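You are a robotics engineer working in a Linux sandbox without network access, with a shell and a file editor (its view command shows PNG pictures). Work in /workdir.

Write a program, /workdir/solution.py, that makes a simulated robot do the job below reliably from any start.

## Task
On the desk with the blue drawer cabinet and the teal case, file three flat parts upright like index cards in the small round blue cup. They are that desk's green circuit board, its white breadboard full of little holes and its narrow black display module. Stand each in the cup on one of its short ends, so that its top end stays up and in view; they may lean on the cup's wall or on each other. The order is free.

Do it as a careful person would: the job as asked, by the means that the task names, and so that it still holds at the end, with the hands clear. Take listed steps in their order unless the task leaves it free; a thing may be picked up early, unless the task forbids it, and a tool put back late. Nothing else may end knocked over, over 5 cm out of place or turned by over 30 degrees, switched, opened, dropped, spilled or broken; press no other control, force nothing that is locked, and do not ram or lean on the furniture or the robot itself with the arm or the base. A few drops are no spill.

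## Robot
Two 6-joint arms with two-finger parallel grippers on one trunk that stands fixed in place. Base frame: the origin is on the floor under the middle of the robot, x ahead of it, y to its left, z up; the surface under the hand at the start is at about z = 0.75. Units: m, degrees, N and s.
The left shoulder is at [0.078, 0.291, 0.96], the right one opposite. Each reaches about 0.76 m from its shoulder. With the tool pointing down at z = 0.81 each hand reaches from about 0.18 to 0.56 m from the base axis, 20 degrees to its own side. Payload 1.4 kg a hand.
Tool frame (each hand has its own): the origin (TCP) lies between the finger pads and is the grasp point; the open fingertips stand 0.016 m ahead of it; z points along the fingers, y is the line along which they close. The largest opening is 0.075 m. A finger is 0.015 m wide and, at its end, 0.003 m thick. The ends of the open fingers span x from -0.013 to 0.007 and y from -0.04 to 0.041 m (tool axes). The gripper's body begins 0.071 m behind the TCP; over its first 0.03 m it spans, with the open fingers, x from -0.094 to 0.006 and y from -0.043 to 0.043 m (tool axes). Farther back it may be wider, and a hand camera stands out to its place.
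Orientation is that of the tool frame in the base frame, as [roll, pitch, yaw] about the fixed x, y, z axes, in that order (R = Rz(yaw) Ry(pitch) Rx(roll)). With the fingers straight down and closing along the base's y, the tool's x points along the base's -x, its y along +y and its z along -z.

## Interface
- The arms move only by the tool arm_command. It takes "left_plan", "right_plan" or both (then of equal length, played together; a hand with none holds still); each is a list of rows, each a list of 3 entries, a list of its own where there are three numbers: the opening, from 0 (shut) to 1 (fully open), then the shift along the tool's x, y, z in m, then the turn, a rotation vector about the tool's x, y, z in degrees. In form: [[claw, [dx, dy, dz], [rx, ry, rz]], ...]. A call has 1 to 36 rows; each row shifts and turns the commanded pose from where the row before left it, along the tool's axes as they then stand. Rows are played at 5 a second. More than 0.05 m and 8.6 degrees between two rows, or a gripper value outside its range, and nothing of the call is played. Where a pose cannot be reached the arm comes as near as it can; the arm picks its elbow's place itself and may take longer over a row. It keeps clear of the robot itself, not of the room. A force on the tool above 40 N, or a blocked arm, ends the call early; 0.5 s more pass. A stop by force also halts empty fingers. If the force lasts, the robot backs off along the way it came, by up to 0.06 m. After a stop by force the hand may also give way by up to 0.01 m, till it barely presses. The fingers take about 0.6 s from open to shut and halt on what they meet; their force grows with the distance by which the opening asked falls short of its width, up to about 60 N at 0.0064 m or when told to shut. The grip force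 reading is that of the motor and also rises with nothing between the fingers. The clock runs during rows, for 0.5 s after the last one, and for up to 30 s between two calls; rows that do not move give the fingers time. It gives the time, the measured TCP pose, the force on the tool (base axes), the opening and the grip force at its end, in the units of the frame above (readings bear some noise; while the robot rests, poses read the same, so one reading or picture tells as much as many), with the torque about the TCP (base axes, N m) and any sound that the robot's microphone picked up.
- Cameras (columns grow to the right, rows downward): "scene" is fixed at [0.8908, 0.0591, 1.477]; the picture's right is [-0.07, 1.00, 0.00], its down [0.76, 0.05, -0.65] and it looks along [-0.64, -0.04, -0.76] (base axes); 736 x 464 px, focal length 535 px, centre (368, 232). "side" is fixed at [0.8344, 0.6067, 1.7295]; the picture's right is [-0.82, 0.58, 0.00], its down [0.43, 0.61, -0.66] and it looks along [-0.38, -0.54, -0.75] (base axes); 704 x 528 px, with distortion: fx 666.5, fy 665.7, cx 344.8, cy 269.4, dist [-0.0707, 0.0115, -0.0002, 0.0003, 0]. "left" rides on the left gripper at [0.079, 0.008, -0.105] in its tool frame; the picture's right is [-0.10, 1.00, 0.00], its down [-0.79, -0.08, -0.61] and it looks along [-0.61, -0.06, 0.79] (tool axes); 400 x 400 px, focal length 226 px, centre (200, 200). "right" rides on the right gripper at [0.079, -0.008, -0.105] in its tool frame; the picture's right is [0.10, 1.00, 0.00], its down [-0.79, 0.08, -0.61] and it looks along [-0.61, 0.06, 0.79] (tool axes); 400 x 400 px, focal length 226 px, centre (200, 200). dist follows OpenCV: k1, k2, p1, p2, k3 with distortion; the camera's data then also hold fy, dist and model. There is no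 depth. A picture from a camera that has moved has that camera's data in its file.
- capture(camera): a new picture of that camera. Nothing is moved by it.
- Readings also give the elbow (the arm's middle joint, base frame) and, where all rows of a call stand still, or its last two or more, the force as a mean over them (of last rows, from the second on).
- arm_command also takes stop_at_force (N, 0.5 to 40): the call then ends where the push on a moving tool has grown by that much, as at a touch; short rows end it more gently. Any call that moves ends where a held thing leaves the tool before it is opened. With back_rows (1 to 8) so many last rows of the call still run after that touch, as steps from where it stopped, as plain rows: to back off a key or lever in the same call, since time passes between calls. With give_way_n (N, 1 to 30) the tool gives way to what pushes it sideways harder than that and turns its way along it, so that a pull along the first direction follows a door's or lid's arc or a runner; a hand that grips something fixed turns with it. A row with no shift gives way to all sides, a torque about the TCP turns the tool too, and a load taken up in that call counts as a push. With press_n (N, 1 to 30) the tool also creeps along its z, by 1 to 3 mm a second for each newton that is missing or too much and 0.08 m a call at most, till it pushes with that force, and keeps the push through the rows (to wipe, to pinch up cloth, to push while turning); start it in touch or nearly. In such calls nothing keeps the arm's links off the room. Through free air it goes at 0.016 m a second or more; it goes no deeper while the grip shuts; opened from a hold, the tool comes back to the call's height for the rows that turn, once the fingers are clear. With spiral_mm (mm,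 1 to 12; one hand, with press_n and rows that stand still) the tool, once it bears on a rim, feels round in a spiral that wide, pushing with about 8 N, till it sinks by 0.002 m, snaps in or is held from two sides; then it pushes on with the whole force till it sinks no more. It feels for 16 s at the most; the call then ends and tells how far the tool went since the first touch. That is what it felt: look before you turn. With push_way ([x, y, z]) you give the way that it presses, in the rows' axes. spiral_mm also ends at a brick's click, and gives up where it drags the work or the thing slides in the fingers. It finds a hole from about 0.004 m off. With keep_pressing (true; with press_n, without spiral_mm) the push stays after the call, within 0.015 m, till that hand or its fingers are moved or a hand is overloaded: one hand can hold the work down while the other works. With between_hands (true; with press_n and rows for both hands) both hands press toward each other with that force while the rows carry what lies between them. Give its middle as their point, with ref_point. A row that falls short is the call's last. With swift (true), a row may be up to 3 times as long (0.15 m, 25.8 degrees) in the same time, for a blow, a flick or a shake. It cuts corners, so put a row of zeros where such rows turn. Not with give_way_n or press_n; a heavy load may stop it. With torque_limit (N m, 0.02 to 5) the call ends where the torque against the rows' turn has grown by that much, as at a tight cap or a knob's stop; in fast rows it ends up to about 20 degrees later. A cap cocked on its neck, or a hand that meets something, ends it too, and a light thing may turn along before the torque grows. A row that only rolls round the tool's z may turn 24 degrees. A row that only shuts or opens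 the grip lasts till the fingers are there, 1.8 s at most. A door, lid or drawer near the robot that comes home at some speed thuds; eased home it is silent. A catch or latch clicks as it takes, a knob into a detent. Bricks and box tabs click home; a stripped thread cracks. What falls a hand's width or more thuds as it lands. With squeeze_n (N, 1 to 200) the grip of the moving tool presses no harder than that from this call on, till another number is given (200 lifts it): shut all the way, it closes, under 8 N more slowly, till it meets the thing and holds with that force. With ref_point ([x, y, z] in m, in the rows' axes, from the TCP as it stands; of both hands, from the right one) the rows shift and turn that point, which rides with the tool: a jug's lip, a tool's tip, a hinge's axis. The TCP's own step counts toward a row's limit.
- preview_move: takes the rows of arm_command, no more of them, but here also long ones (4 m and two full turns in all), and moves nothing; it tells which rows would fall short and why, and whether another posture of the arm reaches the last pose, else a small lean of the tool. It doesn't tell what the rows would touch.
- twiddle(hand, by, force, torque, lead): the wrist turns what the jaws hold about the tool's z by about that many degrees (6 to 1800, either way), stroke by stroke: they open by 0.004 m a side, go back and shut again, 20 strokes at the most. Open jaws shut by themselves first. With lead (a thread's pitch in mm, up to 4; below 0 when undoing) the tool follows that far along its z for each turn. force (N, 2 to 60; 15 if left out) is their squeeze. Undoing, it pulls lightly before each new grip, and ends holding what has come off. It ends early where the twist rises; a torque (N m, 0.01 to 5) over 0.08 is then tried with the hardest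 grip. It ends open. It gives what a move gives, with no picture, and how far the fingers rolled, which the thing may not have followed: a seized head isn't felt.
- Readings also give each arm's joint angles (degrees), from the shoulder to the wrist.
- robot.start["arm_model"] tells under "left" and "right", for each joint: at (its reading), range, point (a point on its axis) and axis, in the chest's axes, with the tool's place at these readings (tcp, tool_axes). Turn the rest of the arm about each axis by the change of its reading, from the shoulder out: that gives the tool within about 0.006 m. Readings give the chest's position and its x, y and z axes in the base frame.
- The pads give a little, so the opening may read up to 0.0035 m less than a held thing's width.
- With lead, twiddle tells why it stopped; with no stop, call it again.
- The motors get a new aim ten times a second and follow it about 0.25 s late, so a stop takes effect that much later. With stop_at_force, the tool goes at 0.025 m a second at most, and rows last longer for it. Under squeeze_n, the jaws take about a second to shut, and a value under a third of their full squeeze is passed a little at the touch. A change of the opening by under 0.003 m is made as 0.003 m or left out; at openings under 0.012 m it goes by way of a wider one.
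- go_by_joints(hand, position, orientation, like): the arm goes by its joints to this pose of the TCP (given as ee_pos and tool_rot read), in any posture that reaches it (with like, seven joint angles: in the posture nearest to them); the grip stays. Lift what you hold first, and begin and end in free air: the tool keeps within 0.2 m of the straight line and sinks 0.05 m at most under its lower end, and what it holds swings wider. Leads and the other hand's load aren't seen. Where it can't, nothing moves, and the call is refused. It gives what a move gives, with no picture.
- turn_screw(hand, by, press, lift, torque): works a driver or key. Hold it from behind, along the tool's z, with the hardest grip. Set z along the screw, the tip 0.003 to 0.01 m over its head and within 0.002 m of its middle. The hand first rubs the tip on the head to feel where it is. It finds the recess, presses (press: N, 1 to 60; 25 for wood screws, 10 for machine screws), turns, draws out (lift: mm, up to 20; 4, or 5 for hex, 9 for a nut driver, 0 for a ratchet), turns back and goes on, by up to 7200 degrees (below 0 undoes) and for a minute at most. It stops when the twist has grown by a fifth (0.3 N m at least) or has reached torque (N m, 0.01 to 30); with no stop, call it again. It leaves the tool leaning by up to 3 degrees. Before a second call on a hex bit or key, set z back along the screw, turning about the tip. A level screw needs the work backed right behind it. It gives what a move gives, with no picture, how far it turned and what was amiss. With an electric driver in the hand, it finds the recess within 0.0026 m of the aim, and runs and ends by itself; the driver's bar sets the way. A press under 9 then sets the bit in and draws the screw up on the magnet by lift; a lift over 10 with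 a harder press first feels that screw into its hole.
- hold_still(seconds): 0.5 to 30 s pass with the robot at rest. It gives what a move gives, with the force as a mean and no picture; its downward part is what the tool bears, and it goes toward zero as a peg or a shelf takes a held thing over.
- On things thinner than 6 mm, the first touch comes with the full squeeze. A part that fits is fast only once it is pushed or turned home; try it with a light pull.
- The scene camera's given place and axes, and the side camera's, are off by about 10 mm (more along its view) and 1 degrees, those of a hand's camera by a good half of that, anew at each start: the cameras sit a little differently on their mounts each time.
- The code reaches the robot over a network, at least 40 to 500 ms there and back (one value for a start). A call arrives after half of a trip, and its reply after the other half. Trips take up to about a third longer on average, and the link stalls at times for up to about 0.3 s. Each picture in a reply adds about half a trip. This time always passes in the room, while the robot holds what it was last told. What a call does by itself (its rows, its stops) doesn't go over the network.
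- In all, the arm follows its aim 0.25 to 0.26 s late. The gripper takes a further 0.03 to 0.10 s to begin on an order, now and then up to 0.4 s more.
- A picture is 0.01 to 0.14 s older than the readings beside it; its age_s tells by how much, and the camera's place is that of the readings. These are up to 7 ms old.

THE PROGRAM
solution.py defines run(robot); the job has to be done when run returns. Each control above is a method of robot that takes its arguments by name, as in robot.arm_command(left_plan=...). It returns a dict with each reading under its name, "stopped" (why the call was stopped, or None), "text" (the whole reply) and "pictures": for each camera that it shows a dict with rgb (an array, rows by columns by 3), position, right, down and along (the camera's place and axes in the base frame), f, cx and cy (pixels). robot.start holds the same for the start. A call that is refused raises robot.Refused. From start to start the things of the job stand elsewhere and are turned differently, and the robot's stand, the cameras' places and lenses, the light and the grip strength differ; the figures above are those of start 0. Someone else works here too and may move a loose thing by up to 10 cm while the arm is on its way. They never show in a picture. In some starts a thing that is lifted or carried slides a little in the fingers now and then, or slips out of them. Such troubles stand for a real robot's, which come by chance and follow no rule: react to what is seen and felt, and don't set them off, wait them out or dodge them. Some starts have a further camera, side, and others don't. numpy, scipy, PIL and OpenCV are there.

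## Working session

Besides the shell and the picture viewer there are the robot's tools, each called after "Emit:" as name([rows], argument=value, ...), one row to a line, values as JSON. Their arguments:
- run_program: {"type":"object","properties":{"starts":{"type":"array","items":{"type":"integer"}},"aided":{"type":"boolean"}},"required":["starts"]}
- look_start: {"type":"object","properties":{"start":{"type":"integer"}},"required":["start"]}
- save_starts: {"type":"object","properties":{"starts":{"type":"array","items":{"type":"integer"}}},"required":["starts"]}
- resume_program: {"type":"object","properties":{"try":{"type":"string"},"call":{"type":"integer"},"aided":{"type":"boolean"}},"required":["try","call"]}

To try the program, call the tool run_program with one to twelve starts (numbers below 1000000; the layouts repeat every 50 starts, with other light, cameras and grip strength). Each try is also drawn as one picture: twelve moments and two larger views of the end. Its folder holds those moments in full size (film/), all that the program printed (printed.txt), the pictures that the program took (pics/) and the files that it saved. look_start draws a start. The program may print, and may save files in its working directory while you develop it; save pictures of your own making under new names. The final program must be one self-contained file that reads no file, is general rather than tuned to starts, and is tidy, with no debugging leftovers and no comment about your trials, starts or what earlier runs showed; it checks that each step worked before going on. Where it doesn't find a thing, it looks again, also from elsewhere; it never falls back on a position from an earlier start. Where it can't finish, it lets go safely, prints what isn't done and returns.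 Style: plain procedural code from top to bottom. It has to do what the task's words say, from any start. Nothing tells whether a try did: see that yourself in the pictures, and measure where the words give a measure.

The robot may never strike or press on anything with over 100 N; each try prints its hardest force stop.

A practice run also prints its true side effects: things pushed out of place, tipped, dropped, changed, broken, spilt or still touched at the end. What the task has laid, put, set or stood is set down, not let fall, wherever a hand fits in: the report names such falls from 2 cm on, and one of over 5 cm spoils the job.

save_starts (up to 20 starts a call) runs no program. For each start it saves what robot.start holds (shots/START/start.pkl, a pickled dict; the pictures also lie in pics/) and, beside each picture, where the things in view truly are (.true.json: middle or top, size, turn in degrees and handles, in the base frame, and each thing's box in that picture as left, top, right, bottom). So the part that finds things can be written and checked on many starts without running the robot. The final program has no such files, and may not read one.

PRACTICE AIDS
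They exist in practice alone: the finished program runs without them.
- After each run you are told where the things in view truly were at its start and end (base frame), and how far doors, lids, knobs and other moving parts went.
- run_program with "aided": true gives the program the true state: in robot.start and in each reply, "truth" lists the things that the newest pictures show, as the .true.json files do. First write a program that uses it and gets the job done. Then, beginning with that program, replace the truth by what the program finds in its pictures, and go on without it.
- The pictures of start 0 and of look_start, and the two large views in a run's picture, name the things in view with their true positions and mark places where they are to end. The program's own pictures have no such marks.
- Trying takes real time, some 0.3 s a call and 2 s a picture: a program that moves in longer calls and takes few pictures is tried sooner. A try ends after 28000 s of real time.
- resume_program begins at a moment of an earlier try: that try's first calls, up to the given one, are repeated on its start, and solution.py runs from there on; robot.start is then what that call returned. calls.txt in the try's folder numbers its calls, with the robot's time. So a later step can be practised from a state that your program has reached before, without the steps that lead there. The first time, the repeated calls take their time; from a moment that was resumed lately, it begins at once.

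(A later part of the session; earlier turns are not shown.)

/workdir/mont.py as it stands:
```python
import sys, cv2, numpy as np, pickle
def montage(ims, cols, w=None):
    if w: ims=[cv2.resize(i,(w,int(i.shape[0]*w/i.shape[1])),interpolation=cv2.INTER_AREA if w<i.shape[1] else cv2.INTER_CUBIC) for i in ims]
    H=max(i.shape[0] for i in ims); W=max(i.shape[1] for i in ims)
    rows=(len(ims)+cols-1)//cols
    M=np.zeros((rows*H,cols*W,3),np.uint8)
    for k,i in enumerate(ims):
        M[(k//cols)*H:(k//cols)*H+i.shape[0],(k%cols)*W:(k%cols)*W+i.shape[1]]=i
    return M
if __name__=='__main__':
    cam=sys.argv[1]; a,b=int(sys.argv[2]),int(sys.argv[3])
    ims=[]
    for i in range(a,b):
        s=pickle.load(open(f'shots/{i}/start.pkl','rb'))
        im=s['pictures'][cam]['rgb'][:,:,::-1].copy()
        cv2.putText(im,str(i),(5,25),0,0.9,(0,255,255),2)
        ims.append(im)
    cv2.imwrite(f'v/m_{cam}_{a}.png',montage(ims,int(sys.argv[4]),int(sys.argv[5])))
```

View /workdir/v/m_scene_0.png

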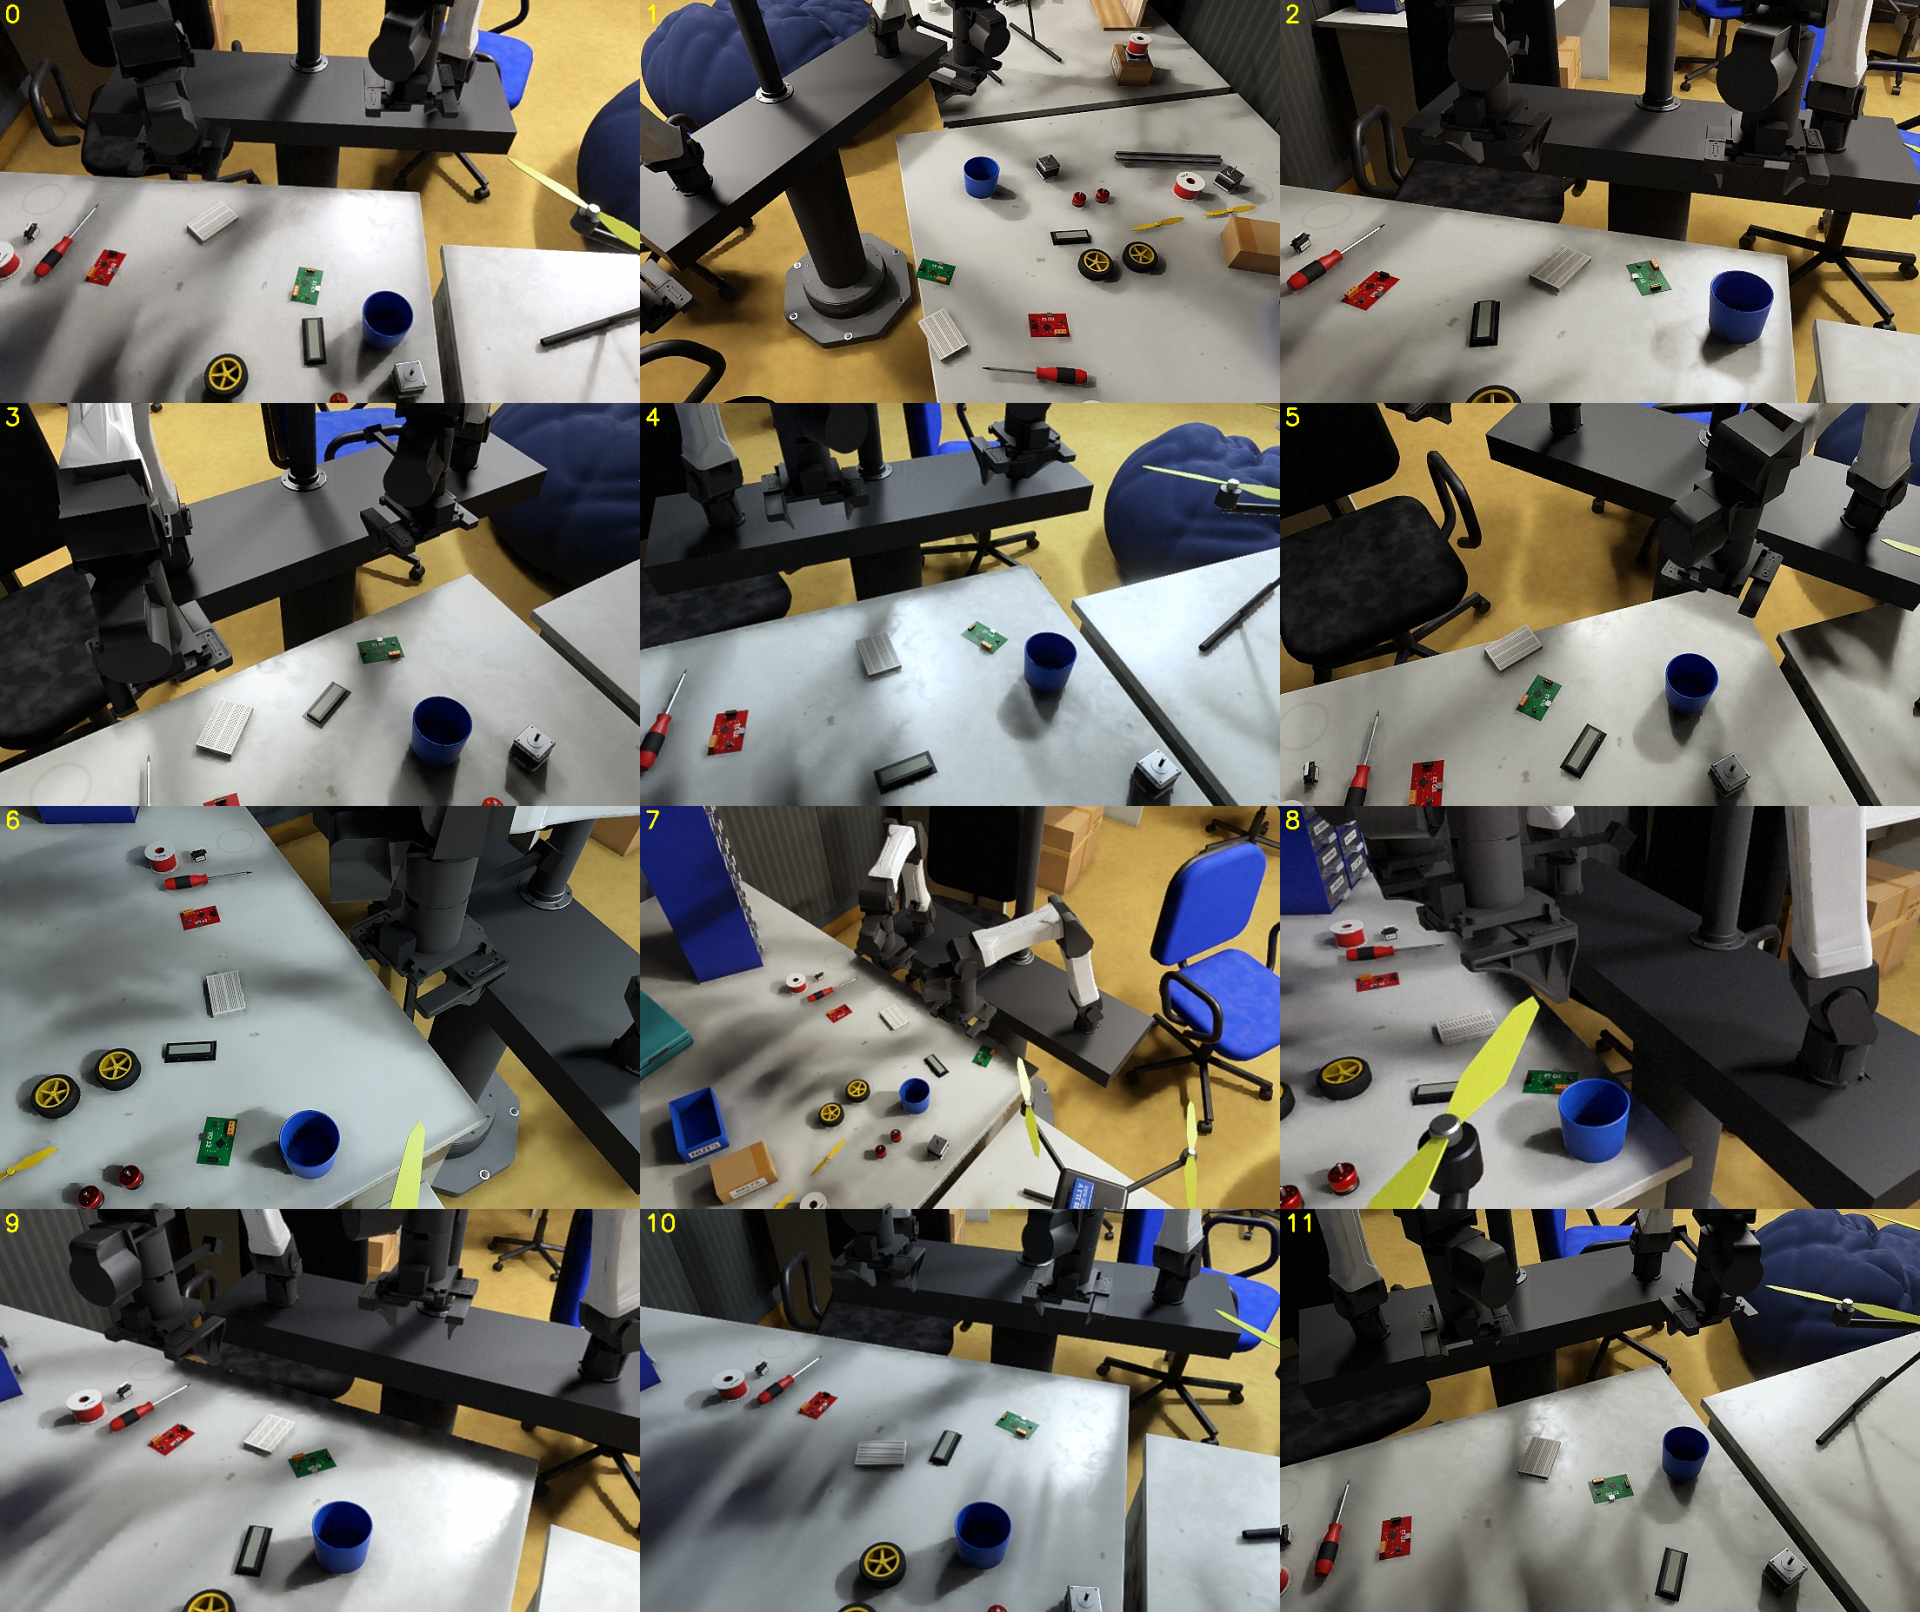

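View /workdir/v/m_scene_12.png

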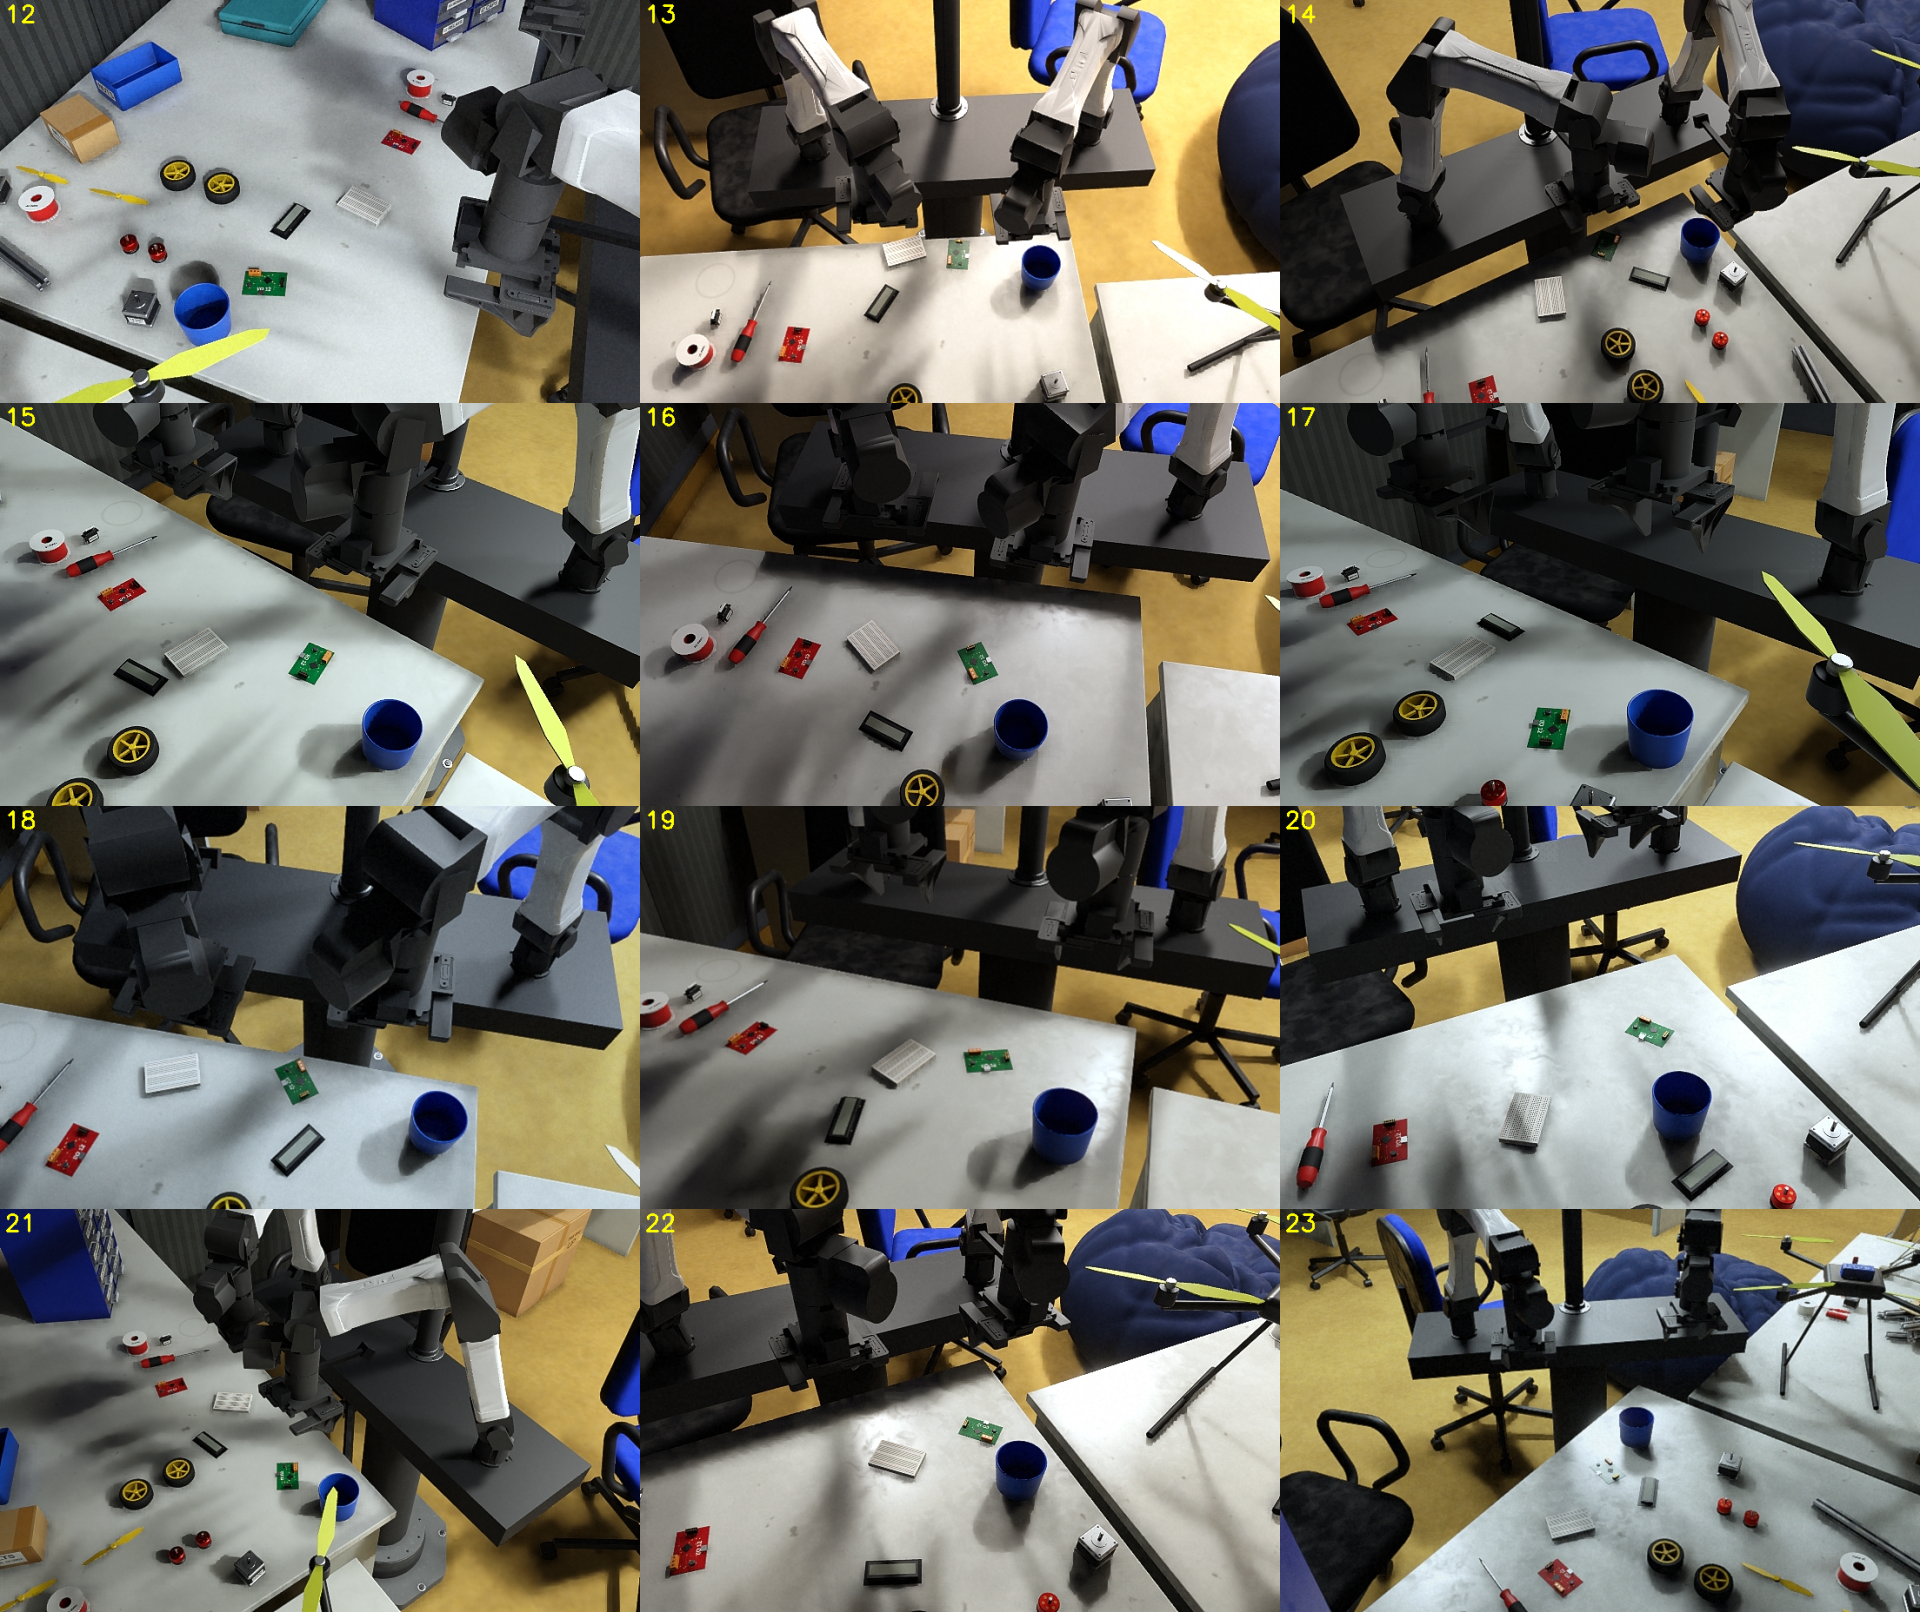

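```bash
cd /workdir; python3 mont.py right 0 20 5 400; cat > crops.py <<'E'
import pickle, json, cv2, numpy as np, sys
from mont import montage
for name,tag in [('controller board','cb'),('display module','dm'),('breadboard','bb'),('sorting cup','cup')]:
    ims=[]
    for i in range(40):
        s=pickle.load(open(f'shots/{i}/start.pkl','rb'))
        for cam in ['scene','left','right']:
            for t in json.load(open(f'shots/{i}/pics/000_{cam}.true.json'))['things']:
                if t['name']==name and 'box' in t and t['yaw']!=170:
                    l,tp,r,b=t['box']
                    sz=max(r-l,b-tp)
                    im=s['pictures'][cam]['rgb'][:,:,::-1]
                    c=im[max(tp-8,0):b+8,max(l-8,0):r+8]
                    ims.append((sz,c))
    ims.sort(key=lambda x:-x[0])
    cv2.imwrite(f'v/c_{tag}.png',montage([cv2.resize(c,None,fx=4,fy=4,interpolation=cv2.INTER_CUBIC) for _,c in ims[:12]],4))
E
python3 crops.py
```

```text
(no output)
```

View /workdir/v/m_right_0.png

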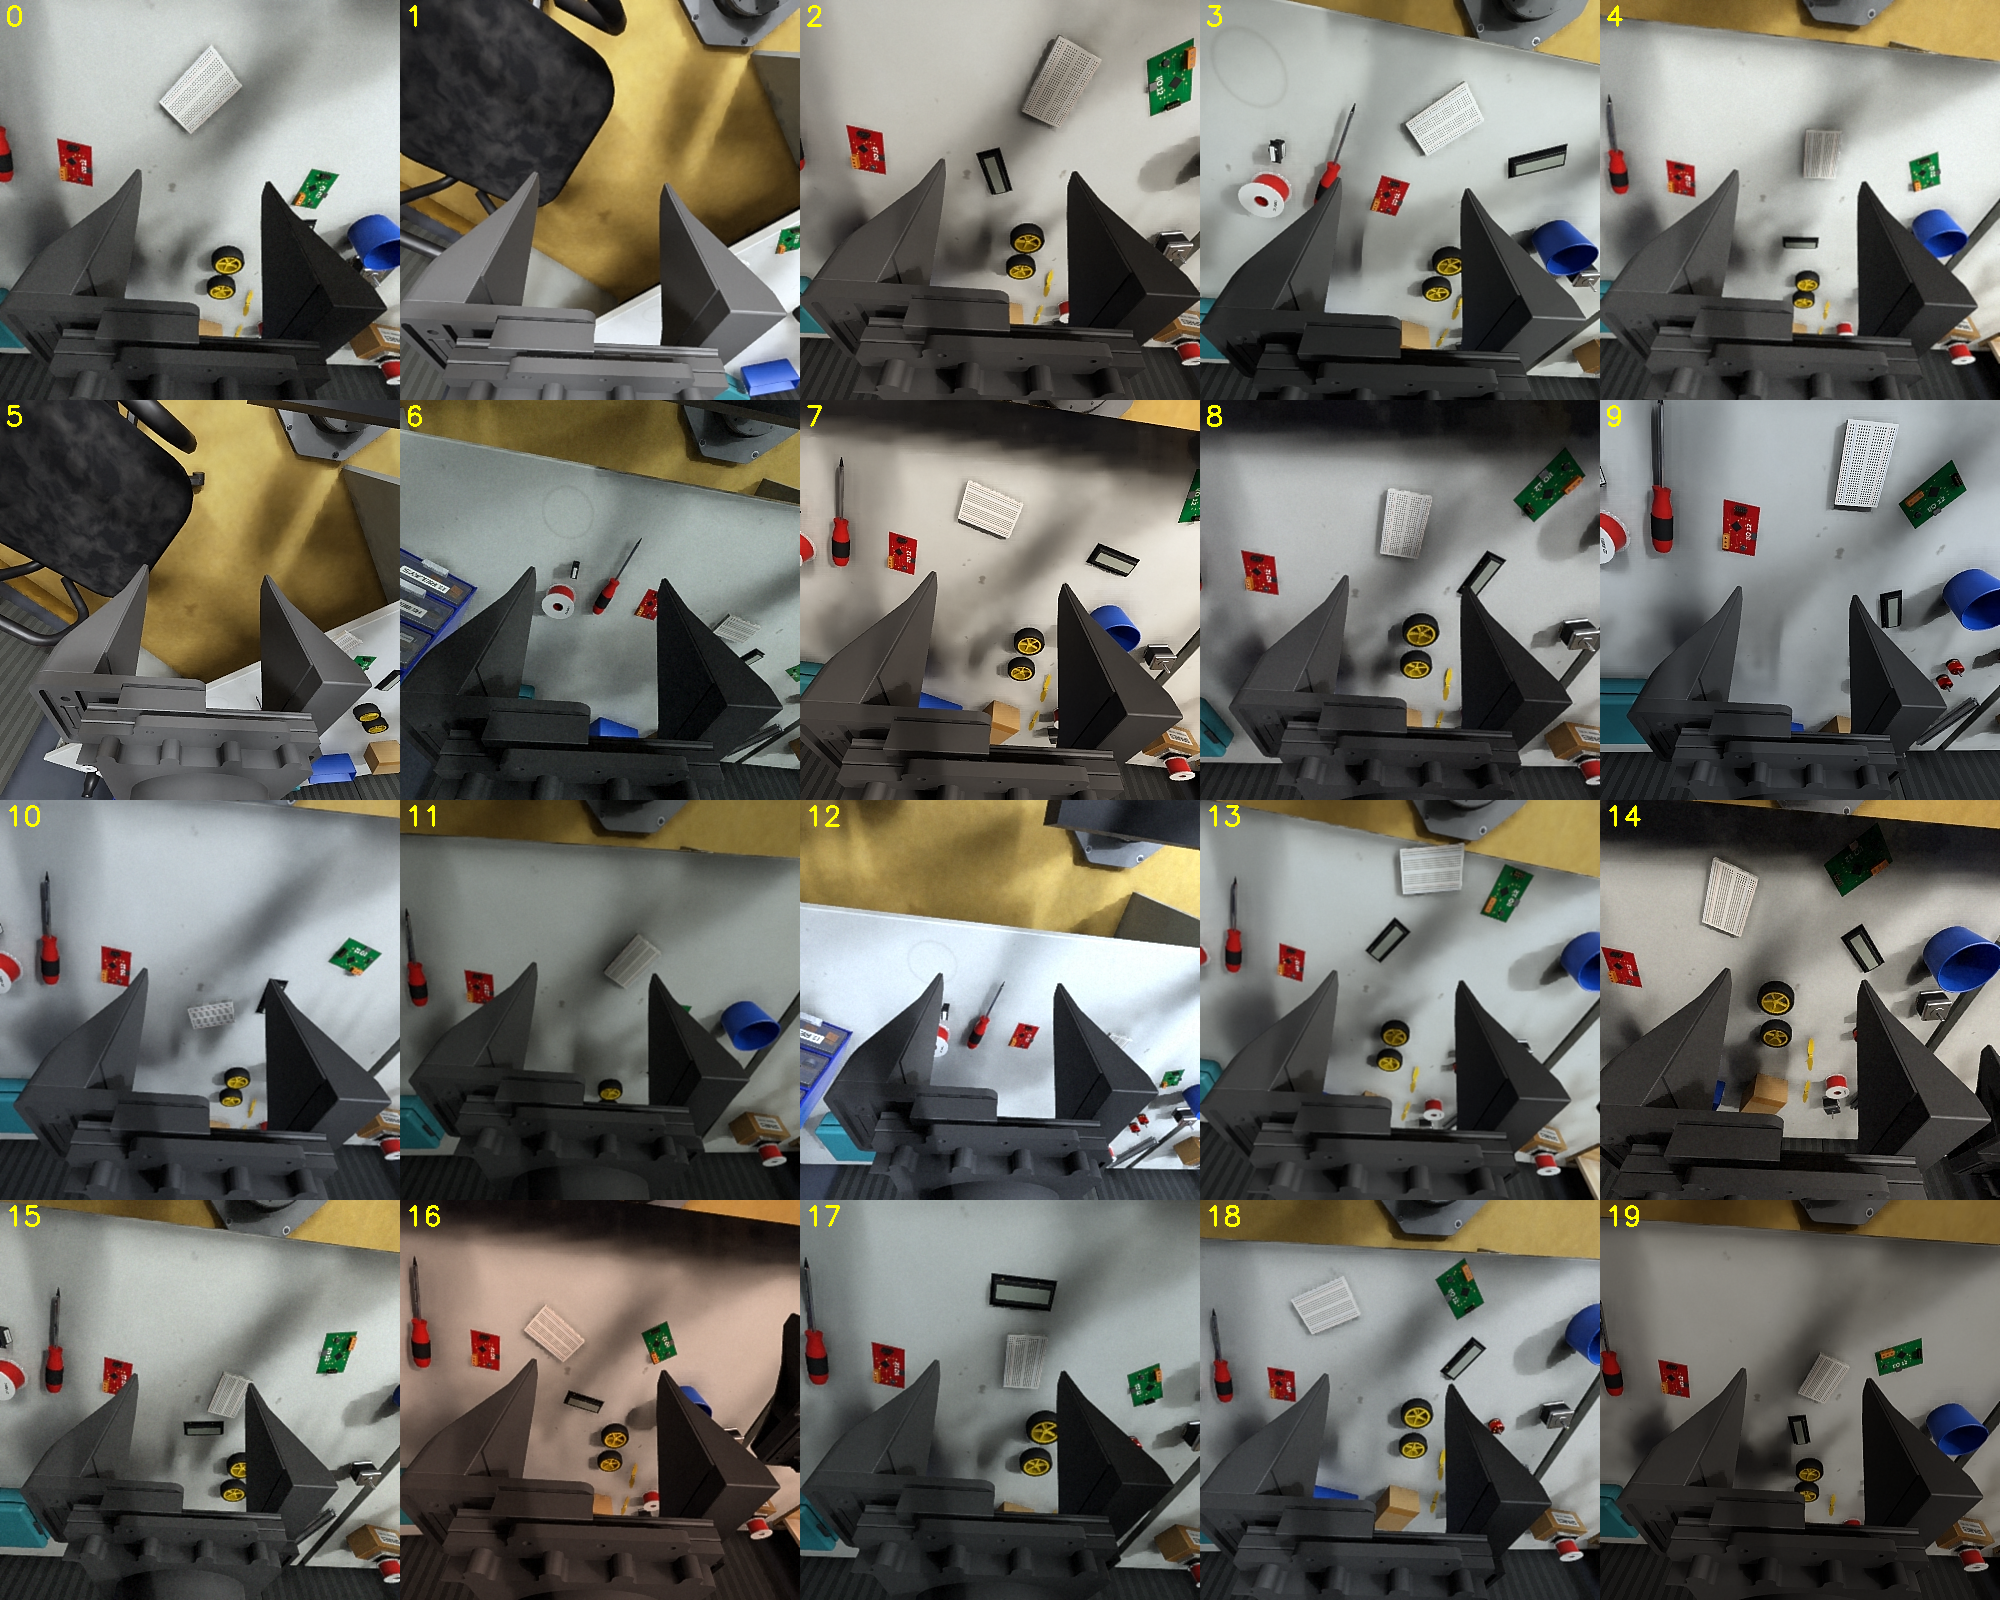

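View /workdir/v/c_cb.png

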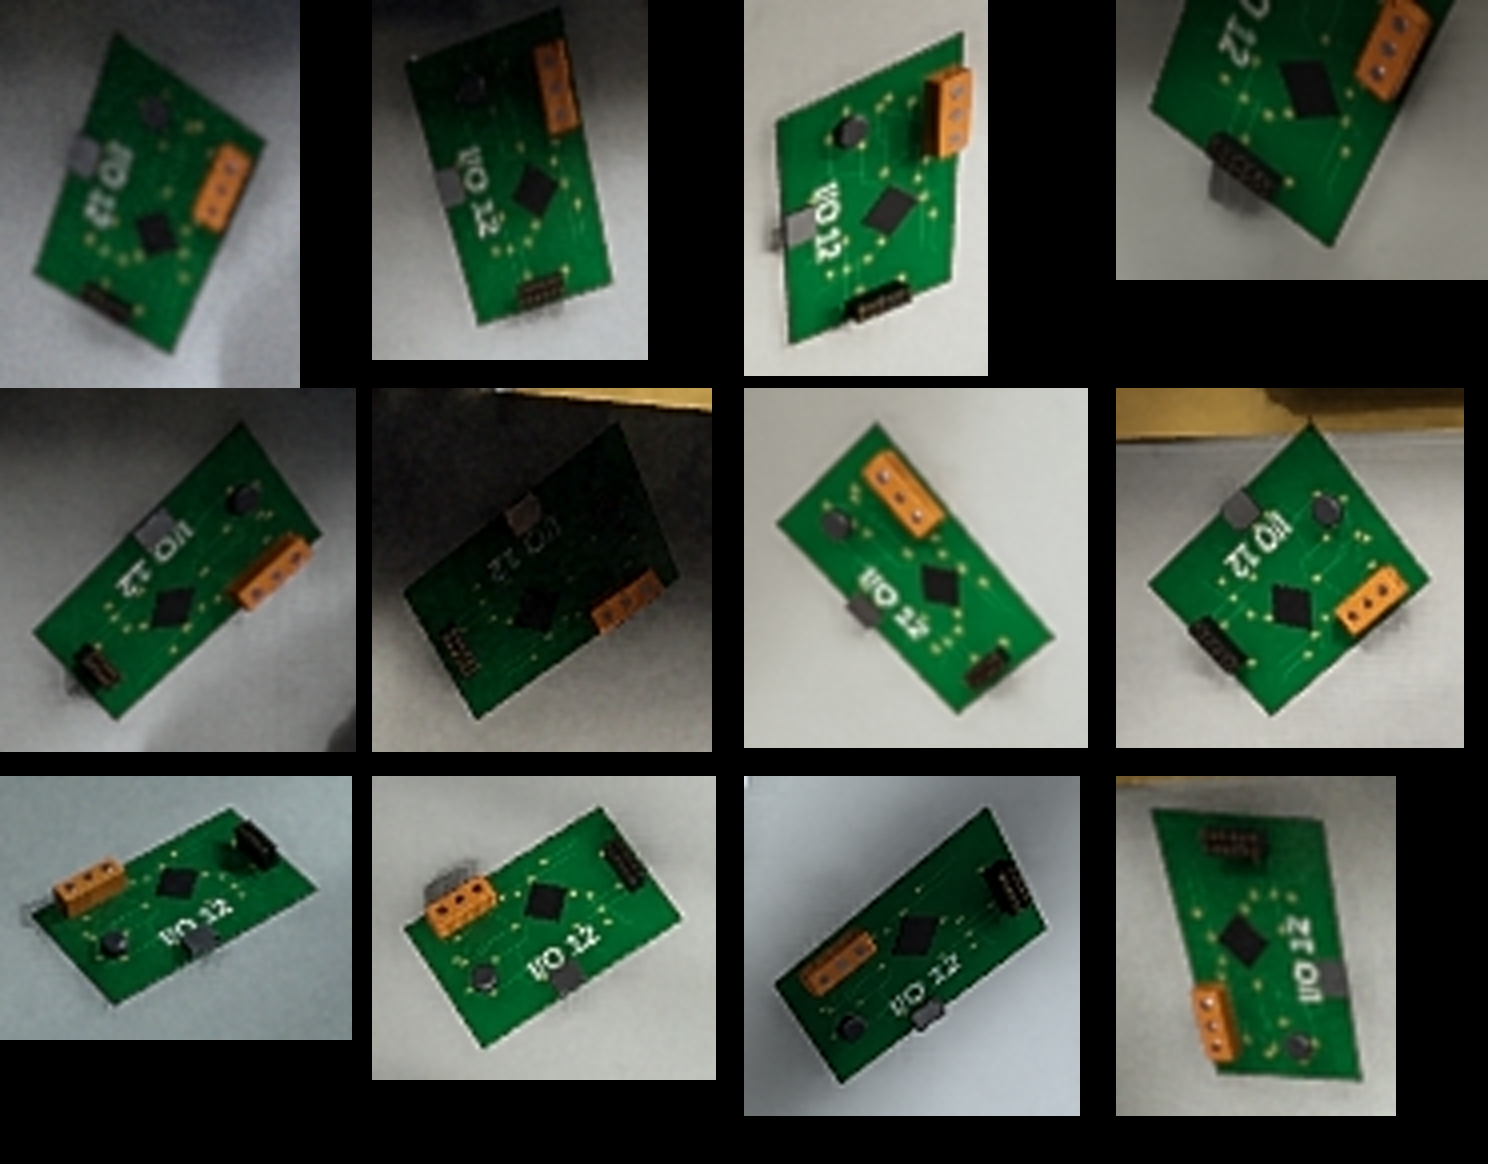

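View /workdir/v/c_dm.png

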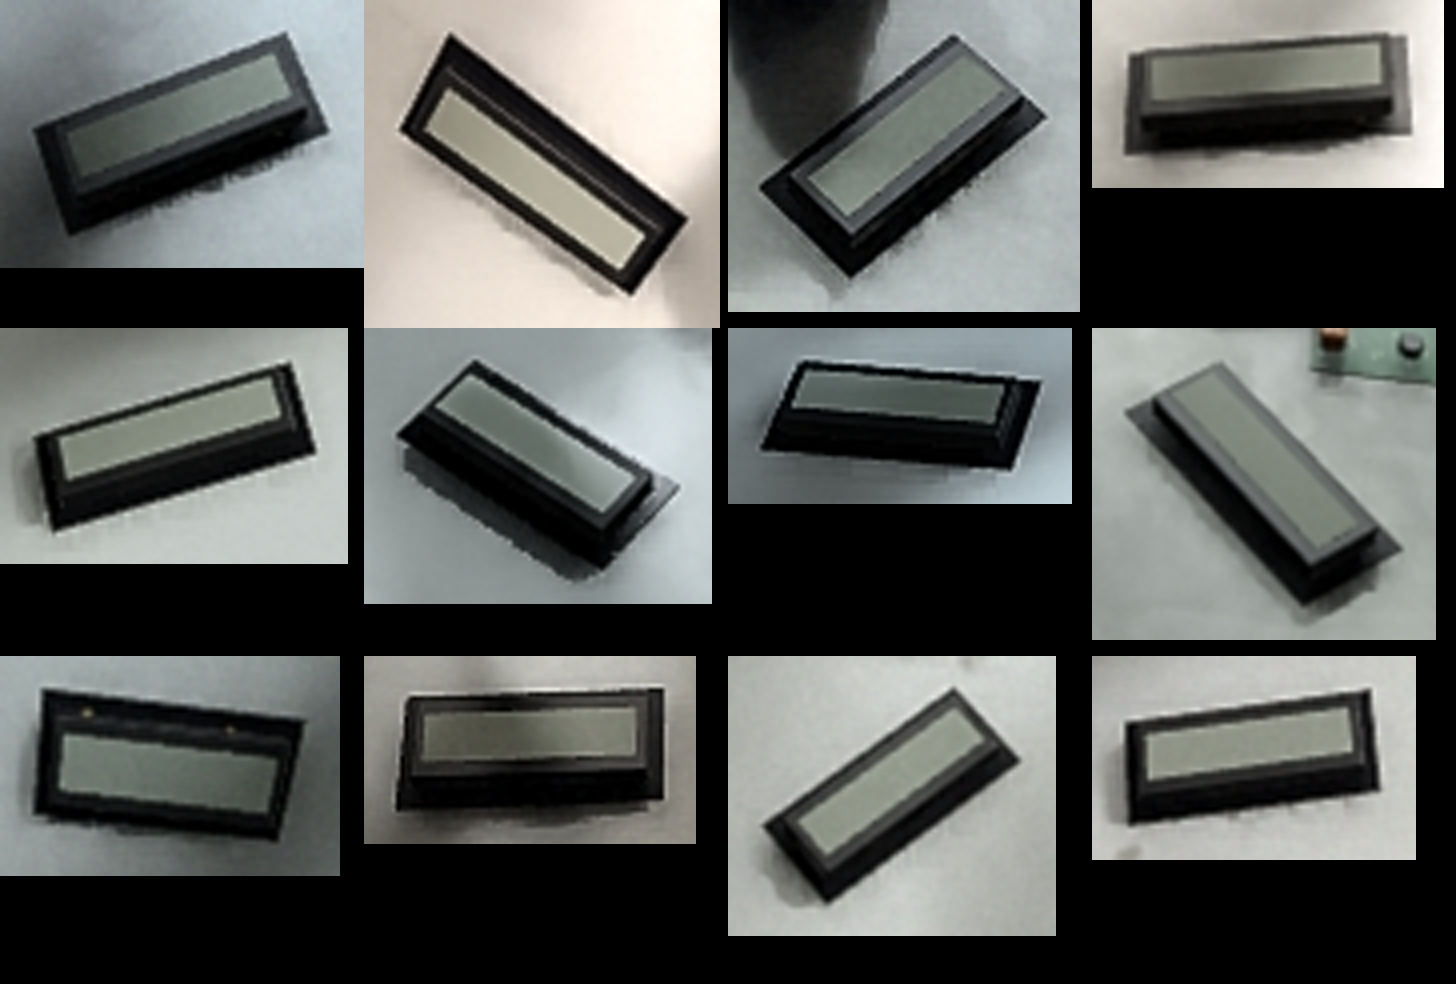

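```bash
cd /workdir; cat > kin0.py <<'E'
import pickle, numpy as np, json, glob
from scipy.spatial.transform import Rotation as Rot
np.set_printoptions(precision=4,suppress=True,linewidth=150)
# bring each arm to zero config
for st in [0,1,7]:
  s=pickle.load(open(f'shots/{st}/start.pkl','rb'))
  for h in ['left','right']:
    m=s['arm_model'][h]
    idx=[0,1,3,4,5,6]
    at=np.array(m['at'])[idx]; P=np.array(m['point'])[idx]; A=np.array(m['axis'])[idx]
    A/=np.linalg.norm(A,axis=1)[:,None]
    tcp=np.array(m['tcp']); R=np.array(m['tool_axes']).T
    tgt=np.array([0,0,90,90,90,0.])
    P=P.copy();A=A.copy()
    for j in range(6):
        r=Rot.from_rotvec(A[j]*np.radians(tgt[j]-at[j])).as_matrix()
        for k in range(j+1,6):
            P[k]=P[j]+r@(P[k]-P[j]); A[k]=r@A[k]
        tcp=P[j]+r@(tcp-P[j]); R=r@R
    if st==0: print(h,P,A,sep='\n')
    print(tcp,R.ravel())
rows=[]
for i in range(40):
    th={}
    for f in glob.glob(f'shots/{i}/pics/*.true.json'):
        for t in json.load(open(f))['things']:
            if t['name'] in('breadboard','controller board','display module','sorting cup','spare cup'):
                c=t.get('centre',t.get('top'))
                if t['name']=='controller board' and c[1]<-0.3: continue
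                th[t['name'].replace('spare','sorting')]=c
    out=f'{i:2d} '
    for n in ['sorting cup','breadboard','controller board','display module']:
        c=th[n]
        out+=' %s L%.2f R%.2f |'%(n[:4],np.hypot(c[0]-.06,c[1]-.3),np.hypot(c[0]-.06,c[1]+.3))
    print(out)
E
python3 kin0.py
```

```text
left
[[ 0.06    0.3    -0.0409]
 [ 0.08    0.3     0.    ]
 [ 0.08    0.3     0.264 ]
 [ 0.325   0.3     0.324 ]
 [ 0.3645  0.3     0.25  ]
 [ 0.325   0.3001  0.2147]]
[[ 0.      0.     -1.    ]
 [-0.      1.      0.    ]
 [-0.      1.     -0.    ]
 [-0.      1.     -0.    ]
 [ 1.      0.     -0.0001]
 [-0.      0.      1.    ]]
[0.281  0.3    0.0837] [-1.     -0.0001  0.     -0.0001  1.     -0.      0.0001 -0.0001 -1.    ]
right
[[ 0.06   -0.3    -0.0409]
 [ 0.08   -0.3     0.    ]
 [ 0.08   -0.3     0.264 ]
 [ 0.325  -0.3     0.324 ]
 [ 0.3645 -0.3     0.25  ]
 [ 0.325  -0.3     0.2147]]
[[ 0.      0.      1.    ]
 [ 0.      1.      0.    ]
 [ 0.      1.     -0.    ]
 [ 0.      1.     -0.    ]
 [-1.      0.     -0.0001]
 [ 0.0001  0.     -1.    ]]
[ 0.281  -0.3     0.0837] [-1.     -0.0001  0.0001 -0.      1.      0.     -0.0001  0.     -1.    ]
[0.281  0.3001 0.0837] [-1.     -0.0001  0.0001 -0.0001  1.      0.0001 -0.      0.0001 -1.    ]
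[ 0.281  -0.3     0.0837] [-1.      0.0001 -0.0001  0.0001  1.     -0.      0.0001 -0.     -1.    ]
[0.281  0.3001 0.0837] [-1.     -0.0001  0.0001 -0.0001  1.     -0.0001 -0.0001 -0.0001 -1.    ]
[ 0.2811 -0.3     0.0837] [-1.      0.0001  0.0001  0.0001  1.     -0.0001 -0.0001 -0.0001 -1.    ]
 0  sort L0.51 R0.67 | brea L0.54 R0.32 | cont L0.49 R0.53 | disp L0.57 R0.62 |
 1  sort L0.47 R0.58 | brea L0.79 R0.57 | cont L0.65 R0.50 | disp L0.70 R0.76 |
 2  sort L0.37 R0.59 | brea L0.48 R0.37 | cont L0.38 R0.45 | disp L0.62 R0.45 |
 3  sort L0.58 R0.49 | brea L0.69 R0.27 | cont L0.43 R0.36 | disp L0.57 R0.33 |
 4  sort L0.49 R0.64 | brea L0.52 R0.39 | cont L0.41 R0.52 | disp L0.68 R0.58 |
 5  sort L0.42 R0.60 | brea L0.64 R0.49 | cont L0.63 R0.57 | disp L0.61 R0.66 |
 6  sort L0.45 R0.64 | brea L0.61 R0.46 | cont L0.58 R0.67 | disp L0.63 R0.57 |
 7  sort L0.50 R0.56 | brea L0.55 R0.28 | cont L0.28 R0.45 | disp L0.42 R0.45 |
 8  sort L0.25 R0.52 | brea L0.50 R0.32 | cont L0.33 R0.41 | disp L0.45 R0.45 |
 9  sort L0.51 R0.54 | brea L0.55 R0.29 | cont L0.49 R0.37 | disp L0.62 R0.53 |
10  sort L0.67 R0.71 | brea L0.68 R0.51 | cont L0.43 R0.50 | disp L0.57 R0.50 |
11  sort L0.47 R0.64 | brea L0.50 R0.40 | cont L0.53 R0.55 | disp L0.67 R0.71 |
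12  sort L0.64 R0.75 | brea L0.67 R0.48 | cont L0.63 R0.65 | disp L0.71 R0.61 |
13  sort L0.32 R0.54 | brea L0.47 R0.28 | cont L0.37 R0.37 | disp L0.57 R0.35 |
14  sort L0.30 R0.56 | brea L0.50 R0.28 | cont L0.33 R0.36 | disp L0.38 R0.46 |
15  sort L0.39 R0.61 | brea L0.60 R0.44 | cont L0.43 R0.45 | disp L0.69 R0.51 |
16  sort L0.50 R0.56 | brea L0.60 R0.32 | cont L0.46 R0.41 | disp L0.64 R0.47 |
17  sort L0.36 R0.60 | brea L0.57 R0.41 | cont L0.47 R0.55 | disp L0.53 R0.32 |
18  sort L0.30 R0.55 | brea L0.59 R0.27 | cont L0.41 R0.35 | disp L0.46 R0.44 |
19  sort L0.47 R0.65 | brea L0.54 R0.44 | cont L0.42 R0.48 | disp L0.65 R0.54 |
20  sort L0.66 R0.65 | brea L0.71 R0.50 | cont L0.48 R0.53 | disp L0.75 R0.73 |
21  sort L0.30 R0.54 | brea L0.58 R0.32 | cont L0.40 R0.47 | disp L0.58 R0.45 |
22  sort L0.46 R0.63 | brea L0.44 R0.43 | cont L0.35 R0.55 | disp L0.63 R0.55 |
23  sort L0.42 R0.52 | brea L0.72 R0.63 | cont L0.55 R0.55 | disp L0.58 R0.65 |
24  sort L0.31 R0.51 | brea L0.65 R0.42 | cont L0.37 R0.34 | disp L0.56 R0.56 |
25  sort L0.38 R0.55 | brea L0.67 R0.46 | cont L0.50 R0.46 | disp L0.65 R0.63 |
26  sort L0.53 R0.62 | brea L0.54 R0.42 | cont L0.40 R0.42 | disp L0.59 R0.56 |
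27  sort L0.29 R0.52 | brea L0.53 R0.27 | cont L0.42 R0.41 | disp L0.52 R0.44 |
28  sort L0.28 R0.58 | brea L0.40 R0.36 | cont L0.44 R0.61 | disp L0.58 R0.48 |
29  sort L0.44 R0.56 | brea L0.65 R0.59 | cont L0.54 R0.56 | disp L0.63 R0.68 |
30  sort L0.42 R0.64 | brea L0.52 R0.40 | cont L0.52 R0.55 | disp L0.66 R0.51 |
31  sort L0.40 R0.59 | brea L0.62 R0.27 | cont L0.50 R0.35 | disp L0.58 R0.41 |
32  sort L0.52 R0.62 | brea L0.58 R0.45 | cont L0.64 R0.63 | disp L0.64 R0.55 |
33  sort L0.52 R0.57 | brea L0.71 R0.51 | cont L0.64 R0.64 | disp L0.71 R0.64 |
34  sort L0.70 R0.70 | brea L0.80 R0.64 | cont L0.52 R0.61 | disp L0.72 R0.63 |
35  sort L0.42 R0.53 | brea L0.71 R0.56 | cont L0.57 R0.54 | disp L0.62 R0.65 |
36  sort L0.34 R0.56 | brea L0.42 R0.31 | cont L0.28 R0.48 | disp L0.49 R0.46 |
37  sort L0.54 R0.64 | brea L0.67 R0.43 | cont L0.70 R0.61 | disp L0.79 R0.61 |
38  sort L0.37 R0.61 | brea L0.56 R0.39 | cont L0.39 R0.37 | disp L0.43 R0.49 |
39  sort L0.46 R0.61 | brea L0.65 R0.42 | cont L0.52 R0.45 | disp L0.60 R0.53 |
```

```bash
cd /workdir; cat > lib0.py <<'E'
import time, pickle
import numpy as np, cv2
from scipy.spatial.transform import Rotation as Rot
np.set_printoptions(precision=4,suppress=True,linewidth=170)
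def pose(r,h):
    return np.array(r[h+'_ee_pos'],float), Rot.from_euler('xyz',r[h+'_tool_rot'],degrees=True).as_matrix()
def tool(yaw,tilt):
    # yaw: heading of the tool's +x side; tilt>0: fingers point toward the +x side
    return (Rot.from_euler('z',yaw,degrees=True)*Rot.from_euler('y',-tilt,degrees=True)*Rot.from_euler('x',180,degrees=True)).as_matrix()
def rows_to(p0,R0,p1,R1,claw,step=0.03,turn=6.0):
    rv=Rot.from_matrix(R0.T@R1).as_rotvec()
    n=int(max(1,np.ceil(np.linalg.norm(p1-p0)/step),np.ceil(np.degrees(np.linalg.norm(rv))/turn)))
    rows=[];R=R0
    for i in range(n):
        rows.append([claw,list(map(float,R.T@(p1-p0)/n)),list(map(float,np.degrees(rv)/n))])
        R=R@Rot.from_rotvec(rv/n).as_matrix()
    return rows
E
cat lib0.py > solution.py; cat >> solution.py <<'E'
def run(robot):
    r=robot.start
    print([a for a in dir(robot) if not a.startswith('_')])
    p,R=pose(r,'right')
    t=time.time()
    p1=np.array([0.36,-0.16,0.90]);R1=tool(180,0)
    r=robot.arm_command(right_plan=rows_to(p,R,p1,R1,1.0))
    print(r['text'],list(r['pictures']),list(r),time.time()-t)
    for k in range(3):
        r=robot.arm_command(right_plan=[[1.0,[0,0,0],[0,0,0]]]*2)
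        print(r['t'],r['right_ee_pos'],r['right_tool_rot'],list(r['pictures']),time.time()-t)
    r=robot.hold_still(seconds=0.5); print(r['text'],time.time()-t)
    r=robot.capture(camera='right'); print(r['text'],list(r['pictures']),list(r),time.time()-t)
    r=robot.preview_move(right_plan=[[1.0,[-0.3,0,0],[0,0,0]]]); print(r,time.time()-t)
    R2=tool(90,30); p2=np.array([0.45,-0.1,0.88])
    r=robot.go_by_joints(hand='right',position=list(p2),orientation=list(Rot.from_matrix(R2).as_euler('xyz',degrees=True)))
    print(r['text'],list(r['pictures']),time.time()-t)
    for c in ['scene','side','left','right']: robot.capture(camera=c)
    R2=tool(-90,30)
    r=robot.go_by_joints(hand='right',position=list(p2),orientation=list(Rot.from_matrix(tool(180,-45)).as_euler('xyz',degrees=True)))
    print(r['text'],list(r['pictures']),time.time()-t)
    r=robot.arm_command(right_plan=[[0.0,[0,0,0],[0,0,0]]]*2)
    print(r['text'],list(r['pictures']),time.time()-t)
    for c in ['scene','side','left','right']: robot.capture(camera=c)
    print(r.get('truth'))
E
```

```text
(no output)
```

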